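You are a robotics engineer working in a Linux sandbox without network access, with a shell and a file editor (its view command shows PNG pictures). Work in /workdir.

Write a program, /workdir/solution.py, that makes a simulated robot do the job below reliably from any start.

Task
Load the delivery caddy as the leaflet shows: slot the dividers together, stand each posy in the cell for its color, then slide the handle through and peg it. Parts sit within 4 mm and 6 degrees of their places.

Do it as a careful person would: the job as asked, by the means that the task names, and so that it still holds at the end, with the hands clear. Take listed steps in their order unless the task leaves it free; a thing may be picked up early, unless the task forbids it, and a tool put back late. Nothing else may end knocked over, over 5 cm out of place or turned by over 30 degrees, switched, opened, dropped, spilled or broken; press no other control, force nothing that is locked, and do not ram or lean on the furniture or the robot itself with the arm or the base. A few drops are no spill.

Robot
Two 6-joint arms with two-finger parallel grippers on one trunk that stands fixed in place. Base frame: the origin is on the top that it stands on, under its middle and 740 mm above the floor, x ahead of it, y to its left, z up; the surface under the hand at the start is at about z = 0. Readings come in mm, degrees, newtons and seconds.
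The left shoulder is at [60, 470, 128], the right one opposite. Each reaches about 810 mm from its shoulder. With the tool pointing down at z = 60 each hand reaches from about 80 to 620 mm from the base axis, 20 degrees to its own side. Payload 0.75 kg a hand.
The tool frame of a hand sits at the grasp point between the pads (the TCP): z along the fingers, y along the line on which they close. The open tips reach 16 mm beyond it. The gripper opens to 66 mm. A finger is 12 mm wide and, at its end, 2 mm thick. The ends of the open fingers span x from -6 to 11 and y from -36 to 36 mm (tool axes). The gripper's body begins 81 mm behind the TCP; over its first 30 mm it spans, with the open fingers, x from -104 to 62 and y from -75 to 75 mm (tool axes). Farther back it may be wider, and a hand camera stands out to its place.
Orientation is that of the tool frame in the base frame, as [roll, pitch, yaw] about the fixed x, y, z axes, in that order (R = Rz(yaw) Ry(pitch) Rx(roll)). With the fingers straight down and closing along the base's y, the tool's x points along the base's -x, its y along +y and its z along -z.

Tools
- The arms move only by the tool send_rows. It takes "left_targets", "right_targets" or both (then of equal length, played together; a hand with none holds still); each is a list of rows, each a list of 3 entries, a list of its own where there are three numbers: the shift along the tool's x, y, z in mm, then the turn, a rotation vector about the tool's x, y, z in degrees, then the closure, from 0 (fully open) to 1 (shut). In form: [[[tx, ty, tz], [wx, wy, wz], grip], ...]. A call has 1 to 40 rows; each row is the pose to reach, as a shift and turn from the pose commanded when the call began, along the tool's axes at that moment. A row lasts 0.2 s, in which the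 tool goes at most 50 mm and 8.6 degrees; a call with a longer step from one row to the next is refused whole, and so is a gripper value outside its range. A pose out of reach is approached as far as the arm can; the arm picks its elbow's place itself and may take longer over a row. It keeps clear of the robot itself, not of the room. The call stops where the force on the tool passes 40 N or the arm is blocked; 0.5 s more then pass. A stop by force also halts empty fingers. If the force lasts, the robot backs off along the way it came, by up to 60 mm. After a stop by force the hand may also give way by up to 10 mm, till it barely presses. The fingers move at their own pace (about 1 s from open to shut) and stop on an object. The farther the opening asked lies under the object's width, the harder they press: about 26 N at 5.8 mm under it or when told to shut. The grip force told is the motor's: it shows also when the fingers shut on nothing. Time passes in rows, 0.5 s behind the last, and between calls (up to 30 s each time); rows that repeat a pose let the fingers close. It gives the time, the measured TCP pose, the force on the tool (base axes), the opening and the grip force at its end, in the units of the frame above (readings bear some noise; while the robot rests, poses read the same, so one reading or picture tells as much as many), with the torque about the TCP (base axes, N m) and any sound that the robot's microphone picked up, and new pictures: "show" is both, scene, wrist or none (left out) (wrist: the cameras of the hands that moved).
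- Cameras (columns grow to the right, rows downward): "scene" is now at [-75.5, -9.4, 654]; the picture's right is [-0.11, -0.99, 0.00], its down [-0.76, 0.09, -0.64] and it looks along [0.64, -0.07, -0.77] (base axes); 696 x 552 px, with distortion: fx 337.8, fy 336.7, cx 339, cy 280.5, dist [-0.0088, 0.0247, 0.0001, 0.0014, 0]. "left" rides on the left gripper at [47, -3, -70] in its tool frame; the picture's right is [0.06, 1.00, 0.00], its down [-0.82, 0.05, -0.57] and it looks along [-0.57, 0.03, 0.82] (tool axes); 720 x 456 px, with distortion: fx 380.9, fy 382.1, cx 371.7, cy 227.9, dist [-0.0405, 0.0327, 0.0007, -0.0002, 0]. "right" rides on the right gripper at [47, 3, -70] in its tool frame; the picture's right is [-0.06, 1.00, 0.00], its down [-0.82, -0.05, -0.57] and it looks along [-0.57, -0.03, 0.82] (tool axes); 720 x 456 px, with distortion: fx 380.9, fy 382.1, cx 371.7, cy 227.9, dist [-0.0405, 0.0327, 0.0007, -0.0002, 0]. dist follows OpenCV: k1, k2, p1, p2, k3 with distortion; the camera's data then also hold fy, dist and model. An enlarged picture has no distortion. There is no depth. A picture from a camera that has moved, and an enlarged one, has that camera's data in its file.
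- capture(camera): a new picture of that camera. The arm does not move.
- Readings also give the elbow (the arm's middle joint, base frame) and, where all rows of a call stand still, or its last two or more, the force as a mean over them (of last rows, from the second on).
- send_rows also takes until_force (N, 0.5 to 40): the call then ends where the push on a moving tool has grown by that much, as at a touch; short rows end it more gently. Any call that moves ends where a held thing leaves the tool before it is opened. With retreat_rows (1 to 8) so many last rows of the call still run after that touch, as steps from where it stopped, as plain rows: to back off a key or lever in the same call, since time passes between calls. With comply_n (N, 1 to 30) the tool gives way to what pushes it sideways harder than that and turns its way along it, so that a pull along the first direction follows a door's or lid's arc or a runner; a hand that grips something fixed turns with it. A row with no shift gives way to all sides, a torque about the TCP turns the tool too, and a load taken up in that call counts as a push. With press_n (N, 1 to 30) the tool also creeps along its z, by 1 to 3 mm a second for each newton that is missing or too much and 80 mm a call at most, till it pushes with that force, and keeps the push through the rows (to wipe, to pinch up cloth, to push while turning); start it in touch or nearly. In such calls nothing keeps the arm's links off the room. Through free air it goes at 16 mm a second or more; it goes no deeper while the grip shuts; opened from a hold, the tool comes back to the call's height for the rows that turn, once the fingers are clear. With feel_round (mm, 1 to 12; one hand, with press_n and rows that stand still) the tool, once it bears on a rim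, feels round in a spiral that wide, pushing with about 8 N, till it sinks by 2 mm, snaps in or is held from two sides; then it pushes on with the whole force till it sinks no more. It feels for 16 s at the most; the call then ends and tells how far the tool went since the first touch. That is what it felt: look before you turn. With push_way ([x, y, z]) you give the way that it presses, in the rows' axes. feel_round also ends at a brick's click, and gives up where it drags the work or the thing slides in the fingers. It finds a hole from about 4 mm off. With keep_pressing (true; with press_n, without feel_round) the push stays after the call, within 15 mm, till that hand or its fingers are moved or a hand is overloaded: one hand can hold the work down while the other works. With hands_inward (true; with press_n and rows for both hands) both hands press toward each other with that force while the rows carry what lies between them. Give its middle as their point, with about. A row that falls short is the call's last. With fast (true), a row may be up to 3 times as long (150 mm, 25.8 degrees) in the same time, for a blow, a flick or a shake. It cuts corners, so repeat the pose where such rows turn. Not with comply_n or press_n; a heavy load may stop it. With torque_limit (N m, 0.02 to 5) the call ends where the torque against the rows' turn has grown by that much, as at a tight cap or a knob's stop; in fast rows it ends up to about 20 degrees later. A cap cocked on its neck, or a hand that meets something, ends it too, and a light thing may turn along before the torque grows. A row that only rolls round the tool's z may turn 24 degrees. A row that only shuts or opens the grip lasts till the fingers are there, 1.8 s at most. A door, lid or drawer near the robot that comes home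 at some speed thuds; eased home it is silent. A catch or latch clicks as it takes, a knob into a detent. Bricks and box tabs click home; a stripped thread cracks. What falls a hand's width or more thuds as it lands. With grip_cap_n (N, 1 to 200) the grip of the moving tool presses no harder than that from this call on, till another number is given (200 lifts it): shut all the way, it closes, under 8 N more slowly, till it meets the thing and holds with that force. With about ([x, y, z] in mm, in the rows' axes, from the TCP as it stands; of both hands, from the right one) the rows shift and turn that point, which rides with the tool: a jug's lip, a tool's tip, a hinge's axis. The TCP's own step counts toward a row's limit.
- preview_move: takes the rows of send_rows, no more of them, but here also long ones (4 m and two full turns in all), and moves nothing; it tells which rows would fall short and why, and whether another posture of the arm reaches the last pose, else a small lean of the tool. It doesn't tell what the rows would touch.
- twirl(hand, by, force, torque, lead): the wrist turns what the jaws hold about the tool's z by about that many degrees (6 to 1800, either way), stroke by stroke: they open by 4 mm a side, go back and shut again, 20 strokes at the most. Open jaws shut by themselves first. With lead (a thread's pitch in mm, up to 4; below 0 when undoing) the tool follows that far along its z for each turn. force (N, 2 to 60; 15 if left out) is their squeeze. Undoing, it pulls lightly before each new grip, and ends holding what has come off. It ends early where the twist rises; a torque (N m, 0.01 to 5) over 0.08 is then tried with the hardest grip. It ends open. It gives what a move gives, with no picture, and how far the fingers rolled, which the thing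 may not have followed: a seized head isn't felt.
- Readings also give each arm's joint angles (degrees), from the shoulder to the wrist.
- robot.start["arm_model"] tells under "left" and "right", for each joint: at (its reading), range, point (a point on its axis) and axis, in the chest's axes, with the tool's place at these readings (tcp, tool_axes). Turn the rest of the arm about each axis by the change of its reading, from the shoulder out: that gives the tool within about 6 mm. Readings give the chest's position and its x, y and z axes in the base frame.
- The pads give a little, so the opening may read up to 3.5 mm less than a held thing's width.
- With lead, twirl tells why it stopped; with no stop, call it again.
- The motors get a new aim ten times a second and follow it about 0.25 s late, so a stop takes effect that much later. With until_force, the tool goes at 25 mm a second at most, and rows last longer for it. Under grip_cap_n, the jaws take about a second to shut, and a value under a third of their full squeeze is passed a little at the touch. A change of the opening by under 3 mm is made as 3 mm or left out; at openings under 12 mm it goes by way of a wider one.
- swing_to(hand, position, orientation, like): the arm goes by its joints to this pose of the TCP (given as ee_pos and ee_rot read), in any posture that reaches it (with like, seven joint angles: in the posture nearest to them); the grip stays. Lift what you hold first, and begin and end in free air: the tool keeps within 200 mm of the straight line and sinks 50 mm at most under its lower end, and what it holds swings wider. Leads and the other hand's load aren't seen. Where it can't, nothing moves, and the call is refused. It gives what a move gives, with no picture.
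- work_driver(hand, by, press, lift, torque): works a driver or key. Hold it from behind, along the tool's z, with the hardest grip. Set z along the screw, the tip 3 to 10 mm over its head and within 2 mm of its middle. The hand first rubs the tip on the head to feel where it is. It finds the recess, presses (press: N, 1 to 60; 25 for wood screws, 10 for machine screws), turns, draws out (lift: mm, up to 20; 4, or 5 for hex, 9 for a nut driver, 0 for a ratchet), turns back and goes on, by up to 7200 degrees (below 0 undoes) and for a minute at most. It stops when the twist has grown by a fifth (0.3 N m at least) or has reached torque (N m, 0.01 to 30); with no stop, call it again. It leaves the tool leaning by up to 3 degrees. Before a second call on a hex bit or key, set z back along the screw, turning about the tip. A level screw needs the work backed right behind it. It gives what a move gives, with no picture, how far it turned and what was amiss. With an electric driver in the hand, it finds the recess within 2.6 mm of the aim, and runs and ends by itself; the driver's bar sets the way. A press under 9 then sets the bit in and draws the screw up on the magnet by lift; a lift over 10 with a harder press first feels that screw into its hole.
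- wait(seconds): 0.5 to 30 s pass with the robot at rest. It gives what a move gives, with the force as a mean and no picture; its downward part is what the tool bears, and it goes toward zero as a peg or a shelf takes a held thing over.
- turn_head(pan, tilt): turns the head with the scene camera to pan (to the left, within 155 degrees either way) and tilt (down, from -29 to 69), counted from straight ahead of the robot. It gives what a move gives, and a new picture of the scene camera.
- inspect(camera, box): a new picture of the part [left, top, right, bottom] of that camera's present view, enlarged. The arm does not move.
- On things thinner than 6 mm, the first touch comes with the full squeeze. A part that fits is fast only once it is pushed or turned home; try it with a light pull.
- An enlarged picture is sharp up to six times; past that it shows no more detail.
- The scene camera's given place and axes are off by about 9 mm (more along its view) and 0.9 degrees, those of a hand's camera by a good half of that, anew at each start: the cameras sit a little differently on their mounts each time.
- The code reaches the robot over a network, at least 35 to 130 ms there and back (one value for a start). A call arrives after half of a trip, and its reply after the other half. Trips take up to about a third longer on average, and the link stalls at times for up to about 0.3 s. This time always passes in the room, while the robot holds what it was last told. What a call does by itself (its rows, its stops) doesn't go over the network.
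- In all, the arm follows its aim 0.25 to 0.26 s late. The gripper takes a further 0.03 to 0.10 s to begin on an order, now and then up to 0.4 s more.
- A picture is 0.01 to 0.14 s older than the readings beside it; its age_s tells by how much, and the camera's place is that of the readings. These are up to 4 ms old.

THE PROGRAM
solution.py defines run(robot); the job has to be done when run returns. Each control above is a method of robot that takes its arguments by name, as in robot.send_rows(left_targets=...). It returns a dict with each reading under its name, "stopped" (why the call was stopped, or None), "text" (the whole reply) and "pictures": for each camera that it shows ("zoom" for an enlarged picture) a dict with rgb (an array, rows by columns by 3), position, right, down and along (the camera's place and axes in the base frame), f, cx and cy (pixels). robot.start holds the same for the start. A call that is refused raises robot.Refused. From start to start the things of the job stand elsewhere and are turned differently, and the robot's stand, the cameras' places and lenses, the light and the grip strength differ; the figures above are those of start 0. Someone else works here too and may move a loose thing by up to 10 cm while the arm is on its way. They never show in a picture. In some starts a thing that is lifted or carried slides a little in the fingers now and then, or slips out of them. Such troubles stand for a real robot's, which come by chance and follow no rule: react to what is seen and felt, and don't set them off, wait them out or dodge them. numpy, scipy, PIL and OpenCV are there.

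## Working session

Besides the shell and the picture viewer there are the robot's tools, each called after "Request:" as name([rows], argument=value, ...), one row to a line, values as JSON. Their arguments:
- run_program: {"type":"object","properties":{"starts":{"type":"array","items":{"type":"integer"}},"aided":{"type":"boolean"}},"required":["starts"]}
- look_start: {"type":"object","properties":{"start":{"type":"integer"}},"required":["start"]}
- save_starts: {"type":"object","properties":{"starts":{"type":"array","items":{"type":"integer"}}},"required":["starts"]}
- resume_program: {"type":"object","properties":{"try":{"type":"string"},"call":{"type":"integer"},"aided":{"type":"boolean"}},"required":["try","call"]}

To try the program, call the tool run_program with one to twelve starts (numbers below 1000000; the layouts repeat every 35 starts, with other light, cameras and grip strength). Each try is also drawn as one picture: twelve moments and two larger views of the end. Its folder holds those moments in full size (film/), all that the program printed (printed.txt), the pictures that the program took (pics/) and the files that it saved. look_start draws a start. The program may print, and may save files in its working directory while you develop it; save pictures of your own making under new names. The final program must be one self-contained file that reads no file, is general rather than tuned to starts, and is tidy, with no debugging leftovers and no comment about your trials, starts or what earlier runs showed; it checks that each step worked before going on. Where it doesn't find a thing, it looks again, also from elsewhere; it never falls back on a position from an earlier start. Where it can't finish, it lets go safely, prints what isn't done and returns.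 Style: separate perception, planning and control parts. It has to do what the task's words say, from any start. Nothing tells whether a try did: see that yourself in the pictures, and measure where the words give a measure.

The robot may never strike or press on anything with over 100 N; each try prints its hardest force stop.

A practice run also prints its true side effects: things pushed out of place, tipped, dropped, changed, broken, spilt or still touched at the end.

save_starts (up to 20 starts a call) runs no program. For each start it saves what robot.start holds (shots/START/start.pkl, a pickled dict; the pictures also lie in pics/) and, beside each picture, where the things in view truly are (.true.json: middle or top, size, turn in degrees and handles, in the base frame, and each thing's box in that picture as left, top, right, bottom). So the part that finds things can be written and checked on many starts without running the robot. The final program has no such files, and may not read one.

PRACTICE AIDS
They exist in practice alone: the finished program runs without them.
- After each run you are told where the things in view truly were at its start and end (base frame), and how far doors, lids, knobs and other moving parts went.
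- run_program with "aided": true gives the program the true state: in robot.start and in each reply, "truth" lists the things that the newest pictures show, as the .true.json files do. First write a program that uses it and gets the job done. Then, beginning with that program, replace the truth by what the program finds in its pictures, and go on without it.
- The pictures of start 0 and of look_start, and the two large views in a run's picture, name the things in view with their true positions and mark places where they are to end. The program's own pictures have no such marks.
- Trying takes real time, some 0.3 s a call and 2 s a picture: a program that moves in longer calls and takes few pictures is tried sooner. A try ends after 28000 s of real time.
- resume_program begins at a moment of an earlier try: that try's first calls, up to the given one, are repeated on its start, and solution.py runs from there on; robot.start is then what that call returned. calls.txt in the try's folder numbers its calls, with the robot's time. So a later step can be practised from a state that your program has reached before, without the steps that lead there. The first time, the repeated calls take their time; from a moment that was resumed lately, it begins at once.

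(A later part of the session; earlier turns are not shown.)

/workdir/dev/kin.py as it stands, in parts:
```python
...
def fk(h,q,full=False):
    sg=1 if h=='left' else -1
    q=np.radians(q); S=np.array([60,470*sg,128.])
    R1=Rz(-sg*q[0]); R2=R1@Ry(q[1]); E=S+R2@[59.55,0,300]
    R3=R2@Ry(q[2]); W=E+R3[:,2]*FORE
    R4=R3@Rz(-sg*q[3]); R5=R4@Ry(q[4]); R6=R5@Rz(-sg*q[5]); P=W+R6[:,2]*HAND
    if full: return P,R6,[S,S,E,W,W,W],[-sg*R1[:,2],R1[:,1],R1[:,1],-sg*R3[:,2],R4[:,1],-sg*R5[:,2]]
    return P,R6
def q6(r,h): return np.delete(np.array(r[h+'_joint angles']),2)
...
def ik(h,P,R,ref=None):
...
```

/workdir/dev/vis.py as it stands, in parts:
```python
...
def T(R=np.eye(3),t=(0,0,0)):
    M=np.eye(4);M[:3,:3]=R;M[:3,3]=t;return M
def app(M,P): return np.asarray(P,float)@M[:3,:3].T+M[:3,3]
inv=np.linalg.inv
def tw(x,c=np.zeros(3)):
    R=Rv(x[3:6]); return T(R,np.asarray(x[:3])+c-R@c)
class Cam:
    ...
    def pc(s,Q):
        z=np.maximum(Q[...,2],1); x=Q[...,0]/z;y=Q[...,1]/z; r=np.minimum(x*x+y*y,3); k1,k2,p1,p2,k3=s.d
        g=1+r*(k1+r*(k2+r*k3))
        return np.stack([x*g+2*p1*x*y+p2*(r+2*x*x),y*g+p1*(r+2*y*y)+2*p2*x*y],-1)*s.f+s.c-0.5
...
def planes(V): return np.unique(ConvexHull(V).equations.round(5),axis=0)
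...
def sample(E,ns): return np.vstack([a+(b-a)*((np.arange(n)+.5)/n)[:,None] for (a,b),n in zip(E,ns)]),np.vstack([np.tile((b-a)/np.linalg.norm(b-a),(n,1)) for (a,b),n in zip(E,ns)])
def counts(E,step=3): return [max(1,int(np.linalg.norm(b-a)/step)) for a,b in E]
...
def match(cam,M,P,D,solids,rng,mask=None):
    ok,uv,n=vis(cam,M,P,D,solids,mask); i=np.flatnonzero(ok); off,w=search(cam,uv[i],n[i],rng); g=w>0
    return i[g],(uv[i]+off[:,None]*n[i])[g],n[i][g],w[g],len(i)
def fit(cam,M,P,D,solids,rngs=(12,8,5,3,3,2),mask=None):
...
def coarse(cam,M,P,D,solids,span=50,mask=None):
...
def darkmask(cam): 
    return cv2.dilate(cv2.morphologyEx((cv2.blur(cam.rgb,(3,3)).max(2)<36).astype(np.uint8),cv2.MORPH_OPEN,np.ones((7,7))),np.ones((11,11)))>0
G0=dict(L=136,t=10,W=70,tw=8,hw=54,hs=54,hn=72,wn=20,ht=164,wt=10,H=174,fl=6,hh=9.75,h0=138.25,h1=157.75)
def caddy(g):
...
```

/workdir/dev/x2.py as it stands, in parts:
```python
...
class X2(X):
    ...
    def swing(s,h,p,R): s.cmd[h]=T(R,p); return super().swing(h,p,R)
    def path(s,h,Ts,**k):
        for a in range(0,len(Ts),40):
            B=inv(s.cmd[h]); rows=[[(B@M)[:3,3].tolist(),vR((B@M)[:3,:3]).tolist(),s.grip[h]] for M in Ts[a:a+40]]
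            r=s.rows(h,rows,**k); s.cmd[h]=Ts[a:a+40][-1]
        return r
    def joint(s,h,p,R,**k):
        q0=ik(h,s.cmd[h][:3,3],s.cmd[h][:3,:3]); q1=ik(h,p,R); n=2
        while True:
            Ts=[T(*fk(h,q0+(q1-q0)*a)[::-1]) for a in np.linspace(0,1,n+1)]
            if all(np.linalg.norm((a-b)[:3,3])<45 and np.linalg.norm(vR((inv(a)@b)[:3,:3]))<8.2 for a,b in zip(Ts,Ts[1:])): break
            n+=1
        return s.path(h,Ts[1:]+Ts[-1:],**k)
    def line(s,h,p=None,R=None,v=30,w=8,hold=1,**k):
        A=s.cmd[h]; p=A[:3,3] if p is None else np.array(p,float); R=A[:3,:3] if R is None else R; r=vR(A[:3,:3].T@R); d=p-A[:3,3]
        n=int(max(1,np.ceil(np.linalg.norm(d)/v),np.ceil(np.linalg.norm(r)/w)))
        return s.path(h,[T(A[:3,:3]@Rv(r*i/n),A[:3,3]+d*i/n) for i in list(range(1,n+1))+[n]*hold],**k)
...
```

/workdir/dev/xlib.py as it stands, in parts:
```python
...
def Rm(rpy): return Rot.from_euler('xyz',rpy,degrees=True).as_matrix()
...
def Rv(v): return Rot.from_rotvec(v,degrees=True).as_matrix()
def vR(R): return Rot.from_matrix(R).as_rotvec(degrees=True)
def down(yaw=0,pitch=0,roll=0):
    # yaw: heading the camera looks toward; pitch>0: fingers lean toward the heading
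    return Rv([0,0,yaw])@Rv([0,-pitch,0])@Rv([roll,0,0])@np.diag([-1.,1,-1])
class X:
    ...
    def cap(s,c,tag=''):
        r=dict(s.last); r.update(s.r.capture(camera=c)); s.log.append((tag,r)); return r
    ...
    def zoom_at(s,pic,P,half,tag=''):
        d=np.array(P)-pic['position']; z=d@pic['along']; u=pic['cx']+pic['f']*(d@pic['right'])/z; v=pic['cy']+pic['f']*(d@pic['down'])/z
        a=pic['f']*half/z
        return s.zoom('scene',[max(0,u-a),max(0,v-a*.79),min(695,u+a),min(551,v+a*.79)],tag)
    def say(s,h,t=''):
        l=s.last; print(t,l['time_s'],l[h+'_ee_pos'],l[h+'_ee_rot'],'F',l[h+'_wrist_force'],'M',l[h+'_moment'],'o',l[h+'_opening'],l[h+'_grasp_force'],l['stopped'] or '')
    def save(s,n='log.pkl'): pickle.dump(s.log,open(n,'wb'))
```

Request:
run_program(starts=[0,4,8], aided=true)

```text
start 0: the program ran to its end; ended at 171 s after 132 calls; force stops 0; side effects: none; picture: runs/005_start0/film.png
truly, at the start (base frame, mm): delivery caddy middle [317.0, 45.0, 87.0], turned -90.0 degrees; long divider middle [400.0, 331.0, 28.0], turned 0.0 degrees; short divider middle [325.0, 295.0, 28.0], turned 0.0 degrees; short divider middle [475.0, 295.0, 28.0], turned 0.0 degrees; short divider middle [400.0, 259.0, 28.0], turned 0.0 degrees; table posy middle [411.0, -278.0, 62.0], turned -80.0 degrees; table posy middle [241.0, -205.0, 62.0], turned 4.0 degrees; table posy middle [553.0, -358.0, 62.0], turned -85.0 degrees; table posy middle [103.0, -316.0, 62.0], turned -115.0 degrees; table posy middle [132.0, -151.0, 62.0], turned 69.0 degrees; table posy middle [310.0, -325.0, 62.0], turned 14.0 degrees; table posy middle [358.0, -179.0, 62.0], turned -118.0 degrees; table posy middle [223.0, -335.0, 62.0], turned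 -60.0 degrees; handle bar middle [200.0, 26.0, 9.0], turned -88.0 degrees; handle peg middle [263.0, 382.0, 8.0], turned 175.0 degrees; handle peg middle [457.0, 159.0, 8.0], turned 30.0 degrees
truly, at the end (base frame, mm): delivery caddy middle [317.0, 45.0, 87.0], turned -90.0 degrees; long divider middle [400.0, 331.0, 28.0], turned 0.0 degrees; short divider middle [325.0, 295.0, 28.0], turned 0.0 degrees; short divider middle [475.0, 295.0, 28.0], turned 0.0 degrees; short divider middle [400.0, 259.0, 28.0], turned 0.0 degrees; table posy middle [411.0, -278.0, 62.0], turned -80.0 degrees; table posy middle [241.0, -205.0, 62.0], turned 4.0 degrees; table posy middle [553.0, -358.0, 62.0], turned -85.0 degrees; table posy middle [103.0, -316.0, 62.0], turned -115.0 degrees; table posy middle [132.0, -151.0, 62.0], turned 69.0 degrees; table posy middle [310.0, -325.0, 62.0], turned 14.0 degrees; table posy middle [358.0, -179.0, 62.0], turned -118.0 degrees; table posy middle [223.0, -335.0, 62.0], turned -60.0 degrees; handle bar middle [200.0, 26.0, 9.0], turned -88.0 degrees; handle peg middle [263.0, 382.0, 8.0], turned 175.0 degrees; handle peg middle [457.0, 159.0, 8.0], turned 30.0 degrees
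] [1.9 0.7 0.1] [-0.03  2.16 -0.34  0.02  0.23 -0.  ] 
 right cmderr [-1.3 -3.7 -6.6] [-1.2  0.9 -0.3] [-0.11 -0.12  1.43 -0.41  0.06  0.13] 
 right cmderr [ 2.6 -0.8 -5.4] [-0.4  1.6  0.2] [ 0.19  1.42 -0.35 -0.61  0.29  0.42] 
 right cmderr [-0.9 -2.5 -6.4] [-0.9  0.7 -0.1] [-0.18  0.16  0.8   0.46  0.06 -0.06] 
b0 right cmderr [-3.2 -0.6 -5.5] [-0.9  0.2  0.3] [ 0.43  0.22  0.67 -0.06  0.06  0.14] 
b0 right cmderr [ 0.2 -1.7 -5.4] [-0.8  0.4 -0.1] [-0.17  0.28  0.53  0.18  0.07 -0.11] 
b3 right cmderr [-1.8 -1.2 -5.4] [-0.8  0.6 -0.2] [0.05 0.29 0.47 0.33 0.22 0.15] 
b3 right cmderr [ 0.  -1.  -4.7] [-0.8  0.1 -0.2] [ 0.04  0.36  0.38 -0.17  0.15  0.24] 
b5 right cmderr [-1.  -0.5 -4.9] [-0.7  0.4 -0.1] [0.05 0.38 0.32 0.15 0.15 0.09] 
b5 right cmderr [-1.  -0.7 -4.8] [-1.   0.3  0.3] [ 0.06  0.38  0.31  0.11  0.23 -0.33] 
 right cmderr [-2.1 -1.1 -6.7] [-1.1  0.7 -0. ] [ 0.13  0.41  0.29  0.13  0.66 -0.03] 
 right cmderr [  0.7   3.9 -10.5] [-1.8  0.1 -0.1] [ 0.01  1.91 -0.43 -0.12  0.3   0.11] 
 right cmderr [ 1.3  1.5 -1.8] [-0.3  0.2 -0.1] [ 0.58  0.54  0.06 -0.43 -0.53  0.51] 
 right cmderr [ 0.1 -2.9 -5.5] [-0.6  0.1 -0.1] [-0.14 -0.21  1.11 -0.12 -0.31 -0.13] 
 right cmderr [ 0.5 -3.  -6.9] [-1.   0.7 -0.3] [-0.3   0.23  0.75  0.33  0.15 -0.07] 
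 right cmderr [-1.4 -0.2 -5.9] [-1.   0.3  0.5] [ 0.19  0.43  0.42 -0.12  0.23 -0.34] 
 right cmderr [ 2.5  1.1 -6.1] [-0.9  1.3  0.2] [ 0.03  1.46 -0.3  -0.25  0.45  0.07] 
 right cmderr [-0.6 -2.6 -8. ] [-0.9  0.6 -0.2] [-0.07  0.14  1.08 -0.17 -0.17  0.1 ] 
 right cmderr [  1.6   4.5 -11.3] [-1.6  0.7  0.2] [-0.18  1.88 -0.25  0.29 -0.01 -0.41] 
 right cmderr [ 0.4  0.3 -5. ] [-1.2  1.1  0.3] [ 0.21  1.14 -0.39 -0.69  0.68  0.51] 
 right cmderr [ 0.9  0.1 -8. ] [-0.7  0.6 -0.2] [-0.09  0.55  0.62  0.02 -0.21  0.04] 
 right cmderr [  1.9   1.7 -13.6] [-1.1  1.   0.3] [ 0.09  1.46  0.73 -0.12 -0.61 -0.39] 
 right cmderr [-0.4 -1.8 -6.3] [-1.   0.3  0.1] [-0.07  0.15  0.8   0.18  0.02 -0.2 ] 
 right cmderr [ 1.5 -1.4 -5.7] [-0.8  0.  -0.2] [-0.17  0.02  1.07 -0.06 -0.29  0.06] 
 right cmderr [ 2.1  1.3 -9.2] [-1.   1.2  0.2] [ 0.31  1.37  0.13 -0.48 -0.08  0.08] 
 right cmderr [ 1.2  0.  -7.6] [-1.1  0.4 -0. ] [-0.08  0.56  0.32 -0.1   0.25 -0.04] 
 right cmderr [ 1.3 -1.7 -1.5] [-0.6  0.7  0. ] [-0.81  0.63 -0.17 -0.01  0.79 -0.57] 
 right cmderr [-2.4 -3.  -4.3] [-0.5  0.3  0.1] [-0.53 -0.5   0.9  -0.29  0.28 -0.61] 
 right cmderr [-0.3 -4.4 -3.5] [-1.   0.3 -0.2] [-0.14 -0.28  0.69  0.3   0.52 -0.21]

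start 4: the program ran to its end; ended at 156 s after 132 calls; force stops 0; side effects: none; picture: runs/005_start4/film.png
truly, at the start (base frame, mm): delivery caddy middle [359.0, 14.0, 87.0], turned -91.0 degrees; long divider middle [386.0, 365.0, 28.0], turned -2.0 degrees; short divider middle [309.0, 332.0, 28.0], turned -2.0 degrees; short divider middle [459.0, 326.0, 28.0], turned -2.0 degrees; short divider middle [383.0, 293.0, 28.0], turned -2.0 degrees; table posy middle [463.0, -319.0, 62.0], turned 150.0 degrees; table posy middle [371.0, -318.0, 62.0], turned 97.0 degrees; table posy middle [547.0, -314.0, 62.0], turned -165.0 degrees; table posy middle [76.0, -156.0, 62.0], turned -98.0 degrees; table posy middle [68.0, -253.0, 62.0], turned -94.0 degrees; table posy middle [323.0, -217.0, 62.0], turned 130.0 degrees; table posy middle [131.0, -37.0, 62.0], turned 16.0 degrees; table posy middle [153.0, -298.0, 62.0], turned 103.0 degrees; handle bar middle [227.0, 61.0, 9.0], turned -91.0 degrees; handle peg middle [185.0, 381.0, 8.0], turned -173.0 degrees; handle peg middle [172.0, 95.0, 8.0], turned -88.0 degrees
truly, at the end (base frame, mm): delivery caddy middle [359.0, 14.0, 87.0], turned -91.0 degrees; long divider middle [386.0, 365.0, 28.0], turned -2.0 degrees; short divider middle [309.0, 332.0, 28.0], turned -2.0 degrees; short divider middle [459.0, 326.0, 28.0], turned -2.0 degrees; short divider middle [383.0, 293.0, 28.0], turned -2.0 degrees; table posy middle [463.0, -319.0, 62.0], turned 150.0 degrees; table posy middle [371.0, -318.0, 62.0], turned 97.0 degrees; table posy middle [547.0, -314.0, 62.0], turned -165.0 degrees; table posy middle [76.0, -156.0, 62.0], turned -98.0 degrees; table posy middle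 [68.0, -253.0, 62.0], turned -94.0 degrees; table posy middle [323.0, -217.0, 62.0], turned 130.0 degrees; table posy middle [131.0, -37.0, 62.0], turned 16.0 degrees; table posy middle [153.0, -298.0, 62.0], turned 103.0 degrees; handle bar middle [227.0, 61.0, 9.0], turned -91.0 degrees; handle peg middle [185.0, 381.0, 8.0], turned -173.0 degrees; handle peg middle [172.0, 95.0, 8.0], turned -88.0 degrees
0.15 -0.15  0.28 -0.1 ] 
 right cmderr [ 1.2 -4.6 -8.5] [-1.3  0.7 -0.4] [-0.42  0.18  1.1   0.27  0.15 -0.09] 
 right cmderr [-1.7 -0.9 -7.9] [-1.   0.   0.2] [ 0.32  0.01  1.41 -0.46 -0.52 -0.12] 
 right cmderr [  1.3   3.9 -17.2] [-2.2  0.8 -0.1] [-0.26  1.89  0.28  0.46  0.08 -0.19] 
b0 right cmderr [ -1.3   4.5 -16.5] [-2.   0.4  0.2] [ 0.23  1.75  0.42  0.06 -0.07  0.08] 
b0 right cmderr [  0.7   2.6 -16.5] [-2.2  0.5 -0.1] [-0.07  1.61  0.54  0.09  0.12 -0.02] 
b3 right cmderr [ -0.3   3.3 -16.2] [-1.9  0.8 -0.1] [-0.09  1.56  0.54  0.47 -0.08  0.07] 
b3 right cmderr [  0.6   2.8 -15. ] [-2.1  0.2 -0. ] [ 0.03  1.54  0.44 -0.11  0.11  0.  ] 
b5 right cmderr [ -0.1   2.8 -14.6] [-1.8  0.5 -0.4] [ 0.09  1.5   0.39 -0.04  0.18  0.56] 
b5 right cmderr [ -0.6   2.5 -14.6] [-2.1  0.4  0.2] [ 0.08  1.48  0.36  0.15  0.3  -0.18] 
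 right cmderr [-1.3  4.2 -6. ] [-1.3  0.5 -0.3] [ 0.68  1.49 -0.34 -0.34  0.53  1.01] 
 right cmderr [ 1.1 -0.2 -4.1] [-0.4  0.1 -0.2] [ 0.15  0.24  0.43 -0.38 -0.54  0.06] 
 right cmderr [-0.  -2.7 -8.1] [-0.8  1.  -0.5] [-0.24  0.43  0.52  0.17  0.33  0.23] 
 right cmderr [  1.7  -0.3 -17.9] [-2.4  1.1 -0. ] [-0.49  1.64  1.08  0.46 -0.15 -0.47] 
 right cmderr [-0.5  0.4 -8.3] [-1.   1.1  0.1] [ 0.36  0.99  0.41 -0.44 -0.13  0.35] 
 right cmderr [-0.4 -2.7 -7.4] [-0.5  0.5 -0.1] [-0.27  0.01  1.32  0.01 -0.57 -0.32] 
 right cmderr [ 3.6 -0.2 -2.4] [-0.4  0.3 -0. ] [-0.61  0.81  0.05 -0.01 -0.1  -0.74] 
 right cmderr [-2.  -1.7 -5.4] [-0.5  0.3 -0.1] [ 0.03 -0.47  1.11 -0.4  -0.28 -0.07] 
 right cmderr [-2.8 -4.7 -5.2] [-1.   0.3  0. ] [ 0.43 -0.44  1.15  0.24  0.44  0.25] 
 right cmderr [-2.6 -1.3 -7.4] [-0.7  0.3 -0.2] [ 0.22  0.03  1.24  0.33 -0.27  0.72] 
 right cmderr [  4.3   0.2 -15.3] [-1.5  1.6  0.2] [-0.29  2.05 -0.02 -0.1   0.27 -0.46] 
 right cmderr [ 1.7  3.5 -9.3] [-1.1  0.6 -0.1] [-0.32  1.23  0.39  0.3  -0.46 -0.  ] 
 right cmderr [-1.5 -3.  -6.8] [-1.2  0.1  0.4] [ 0.15 -0.01  1.01 -0.09  0.16 -0.34] 
 right cmderr [-1.9 -1.5 -7.6] [-1.   0.9  0.3] [-0.02  0.29  0.64  0.26  0.41 -0.34] 
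 right cmderr [-0.5 -0.7 -2.8] [-0.7  0.2  0.2] [ 0.19  0.18  0.15 -0.23  0.41 -0.02] 
 right cmderr [-1.4 -2.9 -6.2] [-0.6  0.6 -0. ] [-0.2  -0.06  1.08  0.34 -0.27 -0.14] 
 right cmderr [ 3.4  3.2 -7. ] [-0.9  0.7  0.2] [-0.04  1.57 -0.26 -0.04 -0.11 -0.31] 
 right cmderr [ 0.4  0.2 -8.8] [-0.9  0.8  0.2] [-0.11  0.62  0.94  0.13 -0.39 -0.33] 
 right cmderr [-0.1  2.1 -7.7] [-0.9  0.4  0.3] [-0.07  0.73  0.2   0.31 -0.11 -0.25]

start 8: the program ran to its end; ended at 179 s after 132 calls; force stops 0; side effects: none; picture: runs/005_start8/film.png
truly, at the start (base frame, mm): delivery caddy middle [329.0, -29.0, 87.0], turned -90.0 degrees; long divider middle [404.0, 329.0, 28.0], turned -11.0 degrees; short divider middle [324.0, 307.0, 28.0], turned -11.0 degrees; short divider middle [471.0, 279.0, 28.0], turned -11.0 degrees; short divider middle [391.0, 258.0, 28.0], turned -11.0 degrees; table posy middle [419.0, -370.0, 62.0], turned -91.0 degrees; table posy middle [250.0, -277.0, 62.0], turned -79.0 degrees; table posy middle [477.0, -279.0, 62.0], turned -77.0 degrees; table posy middle [69.0, -106.0, 62.0], turned -108.0 degrees; table posy middle [282.0, -373.0, 62.0], turned 40.0 degrees; table posy middle [558.0, -286.0, 62.0], turned -107.0 degrees; table posy middle [382.0, -223.0, 62.0], turned -85.0 degrees; table posy middle [168.0, -287.0, 62.0], turned -111.0 degrees; handle bar middle [183.0, -42.0, 9.0], turned -78.0 degrees; handle peg middle [441.0, 207.0, 8.0], turned -38.0 degrees; handle peg middle [397.0, 143.0, 8.0], turned 110.0 degrees
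truly, at the end (base frame, mm): delivery caddy middle [329.0, -29.0, 87.0], turned -90.0 degrees; long divider middle [404.0, 329.0, 28.0], turned -11.0 degrees; short divider middle [324.0, 307.0, 28.0], turned -11.0 degrees; short divider middle [471.0, 279.0, 28.0], turned -11.0 degrees; short divider middle [391.0, 258.0, 28.0], turned -11.0 degrees; table posy middle [419.0, -370.0, 62.0], turned -91.0 degrees; table posy middle [250.0, -277.0, 62.0], turned -79.0 degrees; table posy middle [477.0, -279.0, 62.0], turned -77.0 degrees; table posy middle [69.0, -106.0, 62.0], turned -108.0 degrees; table posy middle [282.0, -373.0, 62.0], turned 40.0 degrees; table posy middle [558.0, -286.0, 62.0], turned -107.0 degrees; table posy middle [382.0, -223.0, 62.0], turned -85.0 degrees; table posy middle [168.0, -287.0, 62.0], turned -111.0 degrees; handle bar middle [183.0, -42.0, 9.0], turned -78.0 degrees; handle peg middle [441.0, 207.0, 8.0], turned -38.0 degrees; handle peg middle [397.0, 143.0, 8.0], turned 110.0 degrees
1.4] [ 0.6  0.6 -0. ] [-0.65  0.2  -0.05 -0.01  0.85 -0.46] 
 right cmderr [ 0.8 -5.6 -7.3] [-1.2  0.4 -0. ] [-0.36 -0.42  1.76  0.09 -0.1  -0.34] 
 right cmderr [-2.1  0.5 -4.8] [-0.6  0.5 -0.2] [0.24 0.42 0.05 0.01 0.44 0.35] 
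 right cmderr [ 2.5  3.4 -6.6] [-1.4  0.3  0. ] [-0.23  1.7  -0.42 -0.03  0.12 -0.3 ] 
b0 right cmderr [-2.3  3.2 -7.3] [-1.4  0.5  0.1] [ 0.66  1.42 -0.06 -0.11  0.15  0.59] 
b0 right cmderr [ 0.2  2.2 -7.5] [-1.5  0.5  0.1] [ 0.03  1.44 -0.05  0.1   0.16 -0.07] 
b3 right cmderr [-1.3  1.9 -7. ] [-1.3  0.5  0. ] [0.31 1.21 0.07 0.04 0.16 0.31] 
b3 right cmderr [ 0.3  1.1 -6.9] [-1.4  0.3  0. ] [ 0.08  1.16  0.1  -0.11  0.16  0.02] 
b5 right cmderr [-0.2  0.3 -7.5] [-1.4  0.7 -0.4] [-0.03  1.12  0.21  0.14  0.29  0.35] 
b5 right cmderr [ 0.1  0.5 -7.5] [-1.5  0.4  0.1] [ 0.02  1.1   0.26 -0.02  0.14 -0.14] 
 right cmderr [ 0.6 -1.2 -5.4] [-0.8 -0.1  0.3] [-0.04  0.21  0.67 -0.24 -0.16 -0.41] 
 right cmderr [ 1.6 -2.1 -8.3] [-0.9  0.1  0.1] [-0.19  0.06  1.43 -0.28 -0.57 -0.5 ] 
 right cmderr [ 0.2  2.1 -8.1] [-1.1  0.8 -0.3] [-0.17  1.11  0.27  0.44 -0.04  0.21] 
 right cmderr [ 0.6 -3.5 -4.5] [-0.6 -0.2  0.2] [-0.05 -0.35  1.18 -0.14 -0.3  -0.21] 
 right cmderr [ 1.6  0.5 -7.4] [-0.9  1.   0.1] [ 0.15  1.04  0.27 -0.37 -0.08  0.07] 
 right cmderr [-2.1 -2.9 -6. ] [-0.8  0.8 -0.3] [ 0.02  0.04  0.63 -0.06  0.5   0.33] 
 right cmderr [  1.7   1.4 -17.5] [-2.7  1.   0.1] [-0.31  2.08  0.49  0.27  0.24 -0.47] 
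 right cmderr [-0.2 -0.2 -5.8] [-1.3  1.1  0.1] [ 0.34  0.95 -0.15 -0.92  0.46  0.9 ] 
 right cmderr [ 1.  -1.7 -7.7] [-0.3  0.5 -0. ] [-0.37  0.32  1.06  0.17 -0.61 -0.56] 
 right cmderr [-3.  -3.2 -5.6] [-1.1  0.5  0.1] [ 0.16 -0.15  1.1   0.26  0.21  0.11] 
 right cmderr [ 1.6  0.2 -1.1] [-0.6  0.6  0.1] [ 0.1   0.8  -0.28 -0.27  0.25  0.1 ] 
 right cmderr [-2.7 -0.5 -4.3] [-0.3  0.4  0.1] [ 0.41 -0.38  0.89 -0.28 -0.17  0.24] 
 right cmderr [-1.5 -3.4 -1. ] [-0.9  0.4 -0. ] [ 0.07 -0.09  0.03  0.39  0.94 -0.35] 
 right cmderr [-1.4 -3.3 -8.2] [-1.   1.  -0.1] [-0.14  0.25  0.89 -0.3   0.26  0.06] 
 right cmderr [ 0.1 -4.7 -6.5] [-0.6  0.5 -0.4] [-0.42 -0.19  1.41 -0.11 -0.5  -0.11] 
 right cmderr [ 4.3  3.7 -5.2] [-0.7  0.7  0.2] [ 0.11  1.54 -0.38 -0.09 -0.14 -0.11] 
 right cmderr [-1.4 -2.8 -4.7] [-0.6  0.5 -0.3] [-0.06 -0.21  0.95  0.32  0.04  0.26] 
 right cmderr [-2.3 -0.8 -4.2] [-1.   0.6  0. ] [ 0.28  0.38  0.2  -0.22  0.56  0.3 ] 
 right cmderr [-1.3 -2.7 -7.3] [-1.   0.8 -0.1] [-0.08  0.12  0.86  0.04  0.27  0.02]
```

```bash
cd /workdir/dev; sed -i 's/^G0=.*/G0=dict(L=136,t=10,W=70,tw=8,hw=54,hs=55,hn=75,wn=20,ht=166,wt=12,H=174,fl=8,hh=9.75,h0=140.25,h1=159.75)/' vis.py
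cat > f2.py <<'E'
from vis import *; from kin import *
g=dict(G0); E,S=caddy(g); ns=counts(E); P,D=sample(E,ns); S=[planes(s) for s in S]
V=[]
for s in (0,4,8):
  L=pickle.load(open(f'../runs/005_start{s}/log.pkl','rb')); tr=L[0][1]['truth'][0]; C=T(Rv([0,0,tr['yaw']]),tr['centre'][:2]+[0])
  for t,r in L:
    if t in('cal','caddy'):
        h,p=list(r['pictures'].items())[0]; cam=Cam(p); mask=darkmask(cam) if t=='cal' else None; cam.lg=cam.lg
        M=coarse(cam,inv(cam.T)@C,P,D,S,mask=mask); M,q,N=fit(cam,M,P,D,S,mask=mask); cam.lg=None; V.append([h,r,cam,mask,M,q,s,C,p])
  del L
print(np.round([v[5] for v in V],2))
free=[k for k in G0 if k not in('L',)]
for rng in (4,3,2,2,2):
    Hs=np.eye(len(free))*.1; bs=np.zeros(len(free))
    dP=[(sample(caddy({**g,k:g[k]+1})[0],ns)[0]-P) for k in free]
    for v in V:
        h,r,cam,mask,M,q=v[:6]; cam=Cam(v[8])
        v[4],v[5],_=fit(cam,v[4],P,D,S,(5,3,2),v[3]); M=v[4]
        if v[5]<.8: continue
        i,z,n,w,N=match(cam,M,P,D,S,rng,mask); f=lambda x,d=0:((cam.pc(app(tw(x)@M,P[i]+d))-z)*n).sum(1)
        r=f(np.zeros(6)); J=np.stack([(f(e*1e-3)-r)/1e-3 for e in np.eye(6)],1); K=np.stack([(f(np.zeros(6),d[i]*1e-3)-r)/1e-3 for d in dP],1)
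        W=np.sqrt(w/(1+(r/(0.4*rng))**2)**2)*(4 if h=='zoom' else 1); J*=W[:,None];K*=W[:,None];r=r*W
        Pj=np.linalg.pinv(J); K=K-J@(Pj@K); r=r-J@(Pj@r); Hs+=K.T@K; bs+=K.T@r
    for k,d in zip(free,-np.linalg.solve(Hs,bs)): g[k]+=d
    E,S=caddy(g); P,D=sample(E,ns); S=[planes(s) for s in S]
print({k:round(float(v),2) for k,v in g.items()})
pickle.dump([dict(h=v[0],r={k:x for k,x in v[1].items() if k!='pictures'},given=v[2].T,M=v[4],q=v[5],s=v[6],C=v[7]) for v in V],open('cal.pkl','wb'))
E
time python3 f2.py
cat > f3.py <<'E'
from vis import *; from kin import *
from scipy.optimize import least_squares
np.set_printoptions(precision=2,suppress=True,linewidth=200)
V=pickle.load(open('cal.pkl','rb'))
def grav(h,q):
    P,R,O,A=fk(h,q,True); S,E,W=O[0],O[2],O[3]
    ms=[(1,0.83,S+(E-S)*.69),(2,0.38,E+(W-E)*.35),(3,0.43,E+(W-E)*.83),(4,0.15,W+R[:,2]*45),(5,0.6,P+R@[-25,0,-92])]
    return np.array([sum(np.cross(c-O[j],[0,0,-9.81*m])@A[j]/1000 for k,m,c in ms if k>=j) for j in range(6)])
for s in (0,4,8):
  for v in V:
    if v['s']==s and v['h']=='zoom': Er=v['C']@inv(v['M'])@inv(v['given']); p=v['given'][:3,3]; print(round(v['q'],2),app(Er,p)-p,vR(Er[:3,:3]))
  for h in ('left','right'):
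    W=[v for v in V if v['s']==s and v['h']==h and v['q']>.8]
    Tr=[T(Rm(v['r'][h+'_ee_rot']),v['r'][h+'_ee_pos']) for v in W]
    Xs=[inv(a)@v['given'] for a,v in zip(Tr,W)]; X0=T(Rot.from_matrix([x[:3,:3] for x in Xs]).mean().as_matrix(),np.mean([x[:3,3] for x in Xs],0))
    Q=[ik(h,(v['given']@inv(X0))[:3,3],(v['given']@inv(X0))[:3,:3]) for v in W]; G=[grav(h,q) for q in Q]
    def res(x,mode):
        o=[]
        for v,q,g in zip(W,Q,G):
            P,R=fk(h,q+x[:6]+(x[15:21]*g if mode>0 else 0)); B=tw([x[12],x[13],x[21]*(mode>1),x[22]*(mode>1),x[23]*(mode>1),x[14]],v['C'][:3,3])
            A=T(R,P)@X0@tw(x[6:12]); Tt=B@v['C']@inv(v['M']); Er=Tt@inv(A); o.append(np.r_[app(Er,P)-P,vR(Er[:3,:3])])
        return np.array(o)
    for mode in (0,1,2):
        x=least_squares(lambda x:np.r_[(res(x,mode)*[1,1,1,4,4,4]).ravel(),x*np.r_[[.05]*12,1,1,1,[.05]*9]],np.zeros(24),loss='soft_l1').x
        print(s,h,len(W),mode,'rms',res(x,mode).std(0),'dq',x[:6],'cam',x[6:12],'cad',x[12:15],'comp',x[16:21],x[21:])
    if s==0: print(X0.round(4)); print(res(x,2)[:12])
E
python3 f3.py
```

```text
[0.88 0.84 0.41 0.78 0.71 0.9  0.89 0.91 0.89 0.89 0.89 0.89 0.85 0.8
 0.84 0.87 0.84 0.85 0.87 0.91 0.84 0.86 0.78 0.76 0.88 0.83 0.88 0.83
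 0.84 0.88 0.87 0.53 0.81 0.64 0.63 0.63 0.66 0.61 0.62 0.62 0.75 0.88
 0.84 0.88 0.78 0.69 0.76 0.85 0.9  0.8  0.76 0.87 0.85 0.89 0.84 0.88
 0.84 0.83 0.75 0.89 0.9  0.82 0.89 0.72 0.86 0.86 0.87 0.87 0.88 0.87
 0.88 0.81 0.86 0.84 0.9  0.77 0.82 0.83 0.93 0.85 0.87 0.8  0.85 0.89
 0.89 0.87 0.85 0.85 0.87 0.88 0.91 0.86 0.92 0.91 0.92 0.91 0.92 0.93
 0.92 0.88 0.87 0.87 0.91 0.85 0.89 0.84 0.86 0.88 0.9  0.81 0.88 0.87
 0.84 0.86 0.83 0.86 0.87 0.88 0.84 0.79 0.82 0.88 0.88 0.88 0.88 0.86
 0.88 0.88 0.87 0.87 0.86 0.86 0.88 0.89 0.78 0.88 0.96 0.86 0.89 0.85
 0.91 0.79 0.85 0.92 0.84 0.9  0.89 0.87 0.84 0.89 0.81 0.88 0.87 0.87
 0.87 0.89 0.89 0.89 0.93 0.91 0.81 0.89 0.86 0.78 0.89 0.88 0.85 0.85
 0.87 0.87 0.8  0.86 0.8  0.89 0.85 0.86 0.68]
{'L': 136.0, 't': 10.09, 'W': 69.89, 'tw': 7.81, 'hw': 55.03, 'hs': 55.71, 'hn': 75.58, 'wn': 19.96, 'ht': 166.57, 'wt': 14.04, 'H': 172.64, 'fl': 8.44, 'hh': 9.8, 'h0': 140.78, 'h1': 160.42}
0.91 [-16.01  -2.72   5.27] [ 0.2   0.88 -0.47]
0.95 [-15.84  -2.21   5.29] [ 0.17  0.89 -0.48]
0.42 [-3.04 -5.78 19.36] [ 0.37  1.83 -0.37]
0 left 25 0 rms [0.28 0.34 0.57 0.06 0.14 0.04] dq [ 0.32  0.07 -0.12 -1.86  0.55 -0.37] cam [ 1.12  0.28 -2.85  0.53  0.42 -0.37] cad [-0.62  1.69  0.05] comp [0. 0. 0. 0. 0.] [0. 0. 0.]
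0 left 25 1 rms [0.37 0.35 0.57 0.05 0.06 0.05] dq [ 0.31  0.1  -0.   -1.81  0.61 -0.37] cam [ 1.12  0.07 -2.36  0.49  0.41 -0.38] cad [-0.63  1.73  0.06] comp [-0.01 -0.05  0.4   0.39  0.22] [0. 0. 0.]
0 left 25 2 rms [0.19 0.3  0.31 0.06 0.06 0.04] dq [ 0.51 -0.16 -0.47 -1.94  0.48 -0.47] cam [ 1.24  0.29 -3.58  0.39  0.45 -0.36] cad [-0.11  0.22 -0.19] comp [-0.03  0.08 -0.13  0.24 -0.29] [ 4.59 -0.33 -0.51]
[[  0.06  -0.82  -0.57  47.36]
 [  1.     0.05   0.04  -2.64]
 [ -0.    -0.57   0.82 -70.15]
 [  0.     0.     0.     1.  ]]
[[-0.09 -0.29  0.02 -0.01 -0.04  0.01]
 [-0.25 -0.17 -0.02 -0.02 -0.05 -0.  ]
 [ 0.05 -0.15 -0.1   0.01 -0.03  0.01]
 [-0.04 -0.03 -0.08 -0.01 -0.01  0.01]
 [-0.25 -0.08  0.07  0.01 -0.03  0.02]
 [-0.06 -0.37 -0.16  0.02 -0.03  0.02]
 [-0.02 -0.1   0.23  0.   -0.03  0.02]
 [ 0.34 -0.02  0.25 -0.08  0.1   0.03]
 [-0.33 -0.01 -0.89 -0.06  0.01  0.  ]
 [-0.08 -0.28 -0.21  0.06 -0.03  0.09]
 [ 0.29  0.17  0.22 -0.05 -0.   -0.02]
 [-0.13 -0.13 -0.16  0.06 -0.05  0.03]]
0 right 19 0 rms [0.44 1.62 1.3  0.28 0.11 0.09] dq [-1.89 -0.13 -0.33  2.24  3.39 -0.49] cam [  1.28   0.21 -11.3    0.1    1.16  -1.11] cad [-0.72 -3.96 -1.64] comp [0. 0. 0. 0. 0.] [0. 0. 0.]
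0 right 19 1 rms [0.43 1.64 1.08 0.3  0.09 0.08] dq [-1.95  0.03  2.27  2.32  3.45 -0.54] cam [  1.31  -0.1  -11.09   0.07   1.18  -1.18] cad [-0.71 -3.87 -1.6 ] comp [-0.03 -0.69  0.27  0.03  1.37] [0. 0. 0.]
0 right 19 2 rms [0.35 1.68 0.63 0.31 0.09 0.09] dq [-1.51 -0.06  0.53  1.96  3.51 -0.71] cam [  1.12  -0.26 -11.44  -0.02   1.07  -1.27] cad [-0.6  -1.75 -1.08] comp [-0.03 -0.32 -0.23 -0.1   1.1 ] [ 4.15  0.1  -0.7 ]
[[ -0.06  -0.82  -0.57  48.09]
 [  1.    -0.05  -0.03   3.04]
 [ -0.    -0.58   0.82 -70.47]
 [  0.     0.     0.     1.  ]]
[[-0.5  -0.74 -0.99  0.08 -0.13  0.02]
 [-0.07  0.11 -0.31 -0.01 -0.02 -0.11]
 [-0.14 -0.03 -0.3  -0.04 -0.04 -0.1 ]
 [ 0.11 -0.63  0.11 -0.05  0.12 -0.02]
 [ 0.73  0.56  0.6   0.69 -0.01  0.19]
 [-0.29 -0.36  0.53  0.04  0.09 -0.03]
 [-0.31 -0.16 -0.42 -0.11 -0.04 -0.05]
 [-0.12  0.02 -0.09 -0.04 -0.18  0.02]
 [ 0.1   0.18  0.16 -0.09 -0.13 -0.01]
 [ 0.19 -0.78  0.2  -0.03  0.14  0.01]
 [-0.26 -0.16 -0.38  0.04  0.04  0.12]
 [-0.41  7.21  1.95 -1.11 -0.   -0.19]]
0.91 [-17.8    5.28   3.4 ] [-0.77  0.48  0.35]
0.97 [-17.48   5.94   2.81] [-0.8   0.48  0.32]
0.91 [-17.82   5.62   3.63] [-0.77  0.5   0.31]
4 left 26 0 rms [0.22 0.21 0.38 0.05 0.06 0.04] dq [ 0.93  0.16  0.29 -1.59 -1.35 -0.08] cam [-0.69 -0.13 -1.37  0.29 -0.3   0.59] cad [ 0.55 -0.8  -0.68] comp [0. 0. 0. 0. 0.] [0. 0. 0.]
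4 left 26 1 rms [0.23 0.19 0.38 0.05 0.05 0.04] dq [ 0.94  0.1   0.21 -1.61 -1.41 -0.05] cam [-0.73 -0.09 -1.49  0.31 -0.3   0.6 ] cad [ 0.53 -0.76 -0.66] comp [ 0.01  0.03 -0.09  0.14 -0.48] [0. 0. 0.]
4 left 26 2 rms [0.18 0.18 0.25 0.03 0.04 0.04] dq [ 0.83  0.21  0.64 -1.51 -1.43 -0.04] cam [-0.72 -0.3  -1.    0.32 -0.34  0.54] cad [ 0.19 -0.2  -0.55] comp [ 0.01 -0.07  0.15  0.31 -0.36] [-2.14  0.08  0.26]
4 right 28 0 rms [0.21 0.33 0.24 0.05 0.05 0.06] dq [ 0.14  0.35 -0.26 -0.53 -0.05 -1.13] cam [-3.54 -1.64  1.66  0.18 -1.23  1.3 ] cad [ 0.42  0.9  -0.19] comp [0. 0. 0. 0. 0.] [0. 0. 0.]
4 right 28 1 rms [0.2  0.33 0.22 0.05 0.05 0.04] dq [ 0.14  0.29  0.03 -0.55 -0.07 -1.12] cam [-3.53 -1.71  1.83  0.14 -1.22  1.31] cad [ 0.35  0.7  -0.2 ] comp [ 0.01 -0.08  0.23  0.3   0.38] [0. 0. 0.]
4 right 28 2 rms [0.21 0.33 0.21 0.05 0.04 0.04] dq [ 0.15  0.36 -0.12 -0.56 -0.02 -1.15] cam [-3.56 -1.64  1.9   0.16 -1.23  1.29] cad [ 0.22  0.4  -0.16] comp [ 0.01 -0.05  0.29  0.31  0.54] [-0.69 -0.12  0.03]
0.86 [-0.36  5.69 -1.21] [0.36 0.22 0.07]
0.88 [ 0.08  5.5  -0.61] [0.36 0.27 0.1 ]
0.91 [ 0.23  5.15 -1.06] [0.38 0.26 0.08]
8 left 28 0 rms [0.33 0.43 0.91 0.07 0.05 0.08] dq [-1.42 -0.45  0.18  4.32 -0.74 -0.54] cam [-0.2   2.85 -1.84 -0.25 -0.27  0.67] cad [ 0.52 -4.1   0.64] comp [0. 0. 0. 0. 0.] [0. 0. 0.]
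8 left 28 1 rms [0.35 0.4  0.88 0.05 0.05 0.06] dq [-1.44 -0.5   0.54  4.33 -0.75 -0.53] cam [-0.22  2.85 -1.76 -0.26 -0.28  0.68] cad [ 0.51 -3.85  0.66] comp [ 0.   -0.08  0.28  0.11 -1.41] [0. 0. 0.]
8 left 28 2 rms [0.21 0.28 0.28 0.04 0.06 0.05] dq [-1.27 -0.29 -0.16  4.03 -0.55 -0.71] cam [-0.06  2.84 -0.82 -0.24 -0.22  0.77] cad [ 0.52 -2.45  0.34] comp [0.02 0.05 0.56 0.25 0.12] [-3.67  0.58 -0.18]
8 right 27 0 rms [0.28 0.28 0.52 0.09 0.07 0.05] dq [ 0.07  0.48 -0.17 -1.69  1.87 -0.2 ] cam [ 2.28 -1.78  3.63  0.09  1.82 -1.23] cad [-0.6  -1.8   0.16] comp [0. 0. 0. 0. 0.] [0. 0. 0.]
8 right 27 1 rms [0.26 0.31 0.51 0.07 0.06 0.05] dq [ 0.09  0.68 -0.68 -1.69  1.82 -0.25] cam [ 2.21 -1.81  3.67  0.1   1.81 -1.22] cad [-0.47 -1.1   0.22] comp [-0.02  0.1  -0.29  0.14 -0.59] [0. 0. 0.]
8 right 27 2 rms [0.18 0.16 0.26 0.05 0.04 0.03] dq [-0.08  0.44  0.05 -1.51  1.88 -0.04] cam [ 2.46 -0.95  1.77  0.1   1.88 -1.18] cad [-0.42 -0.76 -0.11] comp [-0.04 -0.1  -0.7  -0.06 -0.32] [5.14 0.48 0.09]
real	1m17.867s
user	1m32.606s
sys	0m2.089s
```

```bash
cd /workdir; cat > solution.py <<'E'
import sys; sys.path.insert(0,'/workdir/dev')
from x2 import *
def run(robot):
    sys.stdout=open('out.txt','w',buffering=1)
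    x=X2(robot); rg=np.random.default_rng(1); D=[]
    tr=robot.start['truth']; C=np.array(tr[0]['centre']); C[2]=0
    sc=robot.start['pictures']['scene']
    x.swing('left',[200,470,300],down()); x.swing('right',[200,-470,300],down())
    x.cap('scene','scene'); x.zoom_at(sc,C+[0,0,70],190,'caddy'); x.zoom_at(sc,[560,C[1]+30,120],260,'leaflet')
    x.zoom_at(sc,C+[0,131,150],45,'post');x.zoom_at(sc,C+[0,-131,150],45,'post'); x.zoom_at(sc,C+[62,0,30],45,'rib')
    n=0
    for t in tr:
        c=np.array(t['centre']); d=Rv([0,0,t['yaw']])[:,0]
        if t['name']=='long divider': x.zoom_at(sc,c-[0,36,0],170,'rack');  x.zoom_at(sc,c-d*90-[0,20,0],70,'rack2')
        if t['name']=='handle peg': x.zoom_at(sc,c,45,'peg')
        if t['name']=='handle bar': x.zoom_at(sc,c+d*150,45,'bar'); x.zoom_at(sc,c-d*150,45,'bar')
        if t['name']=='table posy' and n<4: n+=1; x.zoom_at(sc,c,100,'posy')
    def both(Q):
        rows={}
        for h in Q:
            B=inv(x.cmd[h]); Ts=[T(*fk(h,q)[::-1]) for q in Q[h]]; x.cmd[h]=Ts[-1]
            rows[h+'_targets']=[[(B@M)[:3,3].tolist(),vR((B@M)[:3,:3]).tolist(),0] for M in Ts]
        r=robot.send_rows(**rows); x.last=r; r.pop('truth',None); D.append((Q,r))
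    for p,R in (([300,100,240],(0,0)),([200,350,230],(0,0)),([250,120,230],(-50,35))):
        q={}
        for h,sg in (('left',1),('right',-1)):
            P=np.array(p)*[1,sg,1]; x.joint(h,P,down(R[0]*sg,R[1])); q[h]=ik(h,P,down(R[0]*sg,R[1]))
        for d in [0,0,0]+[-.2]*12+[0,0]+[.2]*16+[0,0]+[-1]*4+[0]+[1]*3+[0]+[-3,0,3,0]:
            for h in q: q[h]=q[h]+d
            both({h:[q[h]] for h in q})
    pickle.dump(D,open('fric.pkl','wb'))
    x.save()
E
```

```text
(no output)
```

Request:
run_program(starts=[2,30], aided=true)

```text
start 2: the program crashed; ended at 50 s after 65 calls; force stops 0; side effects: none; picture: runs/006_start2/film.png
truly, at the start (base frame, mm): delivery caddy middle [336.0, 162.0, 87.0], turned 93.0 degrees; long divider middle [403.0, 546.0, 28.0], turned 6.0 degrees; short divider middle [332.0, 502.0, 28.0], turned 6.0 degrees; short divider middle [481.0, 517.0, 28.0], turned 6.0 degrees; short divider middle [410.0, 474.0, 28.0], turned 6.0 degrees; table posy middle [414.0, -34.0, 62.0], turned 172.0 degrees; table posy middle [542.0, -186.0, 62.0], turned -20.0 degrees; table posy middle [505.0, -77.0, 62.0], turned -46.0 degrees; table posy middle [134.0, -45.0, 62.0], turned 45.0 degrees; table posy middle [144.0, -159.0, 62.0], turned -158.0 degrees; table posy middle [405.0, -123.0, 62.0], turned -35.0 degrees; table posy middle [310.0, -29.0, 62.0], turned 84.0 degrees; table posy middle [224.0, -61.0, 62.0], turned 115.0 degrees; handle bar middle [104.0, 220.0, 9.0], turned 73.0 degrees; handle peg middle [281.0, 393.0, 8.0], turned -97.0 degrees; handle peg middle [216.0, 188.0, 8.0], turned 111.0 degrees
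truly, at the end (base frame, mm): delivery caddy middle [336.0, 162.0, 87.0], turned 93.0 degrees; long divider middle [403.0, 546.0, 28.0], turned 6.0 degrees; short divider middle [332.0, 502.0, 28.0], turned 6.0 degrees; short divider middle [481.0, 517.0, 28.0], turned 6.0 degrees; short divider middle [410.0, 474.0, 28.0], turned 6.0 degrees; table posy middle [414.0, -34.0, 62.0], turned 172.0 degrees; table posy middle [542.0, -186.0, 62.0], turned -20.0 degrees; table posy middle [505.0, -77.0, 62.0], turned -46.0 degrees; table posy middle [134.0, -45.0, 62.0], turned 45.0 degrees; table posy middle [144.0, -159.0, 62.0], turned -158.0 degrees; table posy middle [405.0, -123.0, 62.0], turned -35.0 degrees; table posy middle [310.0, -29.0, 62.0], turned 84.0 degrees; table posy middle [224.0, -61.0, 62.0], turned 115.0 degrees; handle bar middle [104.0, 220.0, 9.0], turned 73.0 degrees; handle peg middle [281.0, 393.0, 8.0], turned -97.0 degrees; handle peg middle [216.0, 188.0, 8.0], turned 111.0 degrees
Traceback (most recent call last):
  File "solution.py", line 30, in run
    both({h:[q[h]] for h in q})
    ~~~~^^^^^^^^^^^^^^^^^^^^^^^
  File "solution.py", line 23, in both
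    r=robot.send_rows(**rows); x.last=r; r.pop('truth',None); D.append((Q,r))
Refused: row 1 steps farther than a row can; nothing moved

start 30: the program crashed; ended at 49 s after 65 calls; force stops 0; side effects: none; picture: runs/006_start30/film.png
truly, at the start (base frame, mm): delivery caddy middle [376.0, 69.0, 87.0], turned -71.0 degrees; long divider middle [400.0, 331.0, 28.0], turned 0.0 degrees; short divider middle [325.0, 295.0, 28.0], turned 0.0 degrees; short divider middle [475.0, 295.0, 28.0], turned 0.0 degrees; short divider middle [400.0, 259.0, 28.0], turned 0.0 degrees; table posy middle [143.0, -330.0, 62.0], turned -123.0 degrees; table posy middle [160.0, -101.0, 62.0], turned 96.0 degrees; table posy middle [246.0, -356.0, 62.0], turned 88.0 degrees; table posy middle [210.0, -191.0, 62.0], turned 155.0 degrees; table posy middle [424.0, -201.0, 62.0], turned 60.0 degrees; table posy middle [551.0, -270.0, 62.0], turned 152.0 degrees; table posy middle [409.0, -285.0, 62.0], turned -67.0 degrees; table posy middle [310.0, -164.0, 62.0], turned 158.0 degrees; handle bar middle [228.0, 34.0, 9.0], turned -87.0 degrees; handle peg middle [186.0, 194.0, 8.0], turned 119.0 degrees; handle peg middle [479.0, 393.0, 8.0], turned -46.0 degrees
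truly, at the end (base frame, mm): delivery caddy middle [376.0, 69.0, 87.0], turned -71.0 degrees; long divider middle [400.0, 331.0, 28.0], turned 0.0 degrees; short divider middle [325.0, 295.0, 28.0], turned 0.0 degrees; short divider middle [475.0, 295.0, 28.0], turned 0.0 degrees; short divider middle [400.0, 259.0, 28.0], turned 0.0 degrees; table posy middle [143.0, -330.0, 62.0], turned -123.0 degrees; table posy middle [160.0, -101.0, 62.0], turned 96.0 degrees; table posy middle [246.0, -356.0, 62.0], turned 88.0 degrees; table posy middle [210.0, -191.0, 62.0], turned 155.0 degrees; table posy middle [424.0, -201.0, 62.0], turned 60.0 degrees; table posy middle [551.0, -270.0, 62.0], turned 152.0 degrees; table posy middle [409.0, -285.0, 62.0], turned -67.0 degrees; table posy middle [310.0, -164.0, 62.0], turned 158.0 degrees; handle bar middle [228.0, 34.0, 9.0], turned -87.0 degrees; handle peg middle [186.0, 194.0, 8.0], turned 119.0 degrees; handle peg middle [479.0, 393.0, 8.0], turned -46.0 degrees
Traceback (most recent call last):
  File "solution.py", line 30, in run
    both({h:[q[h]] for h in q})
    ~~~~^^^^^^^^^^^^^^^^^^^^^^^
  File "solution.py", line 23, in both
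    r=robot.send_rows(**rows); x.last=r; r.pop('truth',None); D.append((Q,r))
Refused: row 1 steps farther than a row can; nothing moved
```

```bash
cd /workdir/dev; python3 -c "import matplotlib; print(matplotlib.__version__)"; cat >> kin.py <<'E'
def grav(h,q):
    P,R,O,A=fk(h,q,True); S,E,W=O[0],O[2],O[3]
    ms=[(1,0.83,S+(E-S)*.69),(2,0.38,E+(W-E)*.35),(3,0.43,E+(W-E)*.83),(4,0.15,W+R[:,2]*45),(5,0.6,P+R@[-25,0,-92])]
    return np.array([sum(np.cross(c-O[j],[0,0,-9.81*m])@A[j]/1000 for k,m,c in ms if k>=j) for j in range(6)])
def jac(h,q):
    P,R,O,A=fk(h,q,True); return np.array([np.r_[np.cross(a,P-o)/1000,a] for o,a in zip(O,A)]).T
E
cat > f4.py <<'E'
from vis import *; from kin import *
np.set_printoptions(precision=2,suppress=True,linewidth=200)
img=np.full((6*170,1900,3),255,np.uint8)
for k,(s,h,col) in enumerate([(2,'left',(255,0,0)),(2,'right',(0,160,0)),(30,'left',(0,0,255)),(30,'right',(0,0,0))]):
    D=pickle.load(open(f'../runs/006_start{s}/fric.pkl','rb'))
    c=np.array([Q[h][-1] for Q,r in D]); m=np.array([ik(h,r[h+'_ee_pos'],Rm(r[h+'_ee_rot'])) for Q,r in D]); m[:,3:]=(m[:,3:]+np.array([q6(r,h) for Q,r in D])[:,3:])/2
    tau=np.array([jac(h,q).T@np.r_[r[h+'_wrist_force'],r[h+'_moment']] for q,(Q,r) in zip(m,D)]); G=np.array([grav(h,q) for q in m])
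    for j in range(6):
        pts=np.c_[np.arange(len(c))*12+10,j*170+85-(c-m)[:,j]*(45 if j in(1,2) else 150)].astype(np.int32); cv2.polylines(img,[pts],False,col,1,cv2.LINE_AA)
        for v in (-1,-.5,0,.5,1) if j in(1,2) else (-.25,0,.25): y=int(j*170+85-v*(45 if j in(1,2) else 150)); cv2.line(img,(0,y),(1900,y),(200,200,200)); cv2.putText(img,str(v),(0,y),0,.4,(0,0,0))
        A=np.c_[(c-m)[:,j],G[:,j],np.ones(len(c))]; w=np.linalg.lstsq(A,tau[:,j],rcond=None)[0]; 
        if k in(0,3): print(s,h,j,w,(A@w-tau[:,j]).std().round(3),G[[5,60,120],j])
cv2.imwrite('m.png',img)
E
python3 f4.py
```

```text
Traceback (most recent call last):
  File "<string>", line 1, in <module>
    import matplotlib; print(matplotlib.__version__)
    ^^^^^^^^^^^^^^^^^
ModuleNotFoundError: No module named 'matplotlib'
Traceback (most recent call last):
  File "/workdir/dev/f4.py", line 5, in <module>
    D=pickle.load(open(f'../runs/006_start{s}/fric.pkl','rb'))
                  ~~~~^^^^^^^^^^^^^^^^^^^^^^^^^^^^^^^^^^^^^^^
FileNotFoundError: [Errno 2] No such file or directory: '../runs/006_start2/fric.pkl'
```

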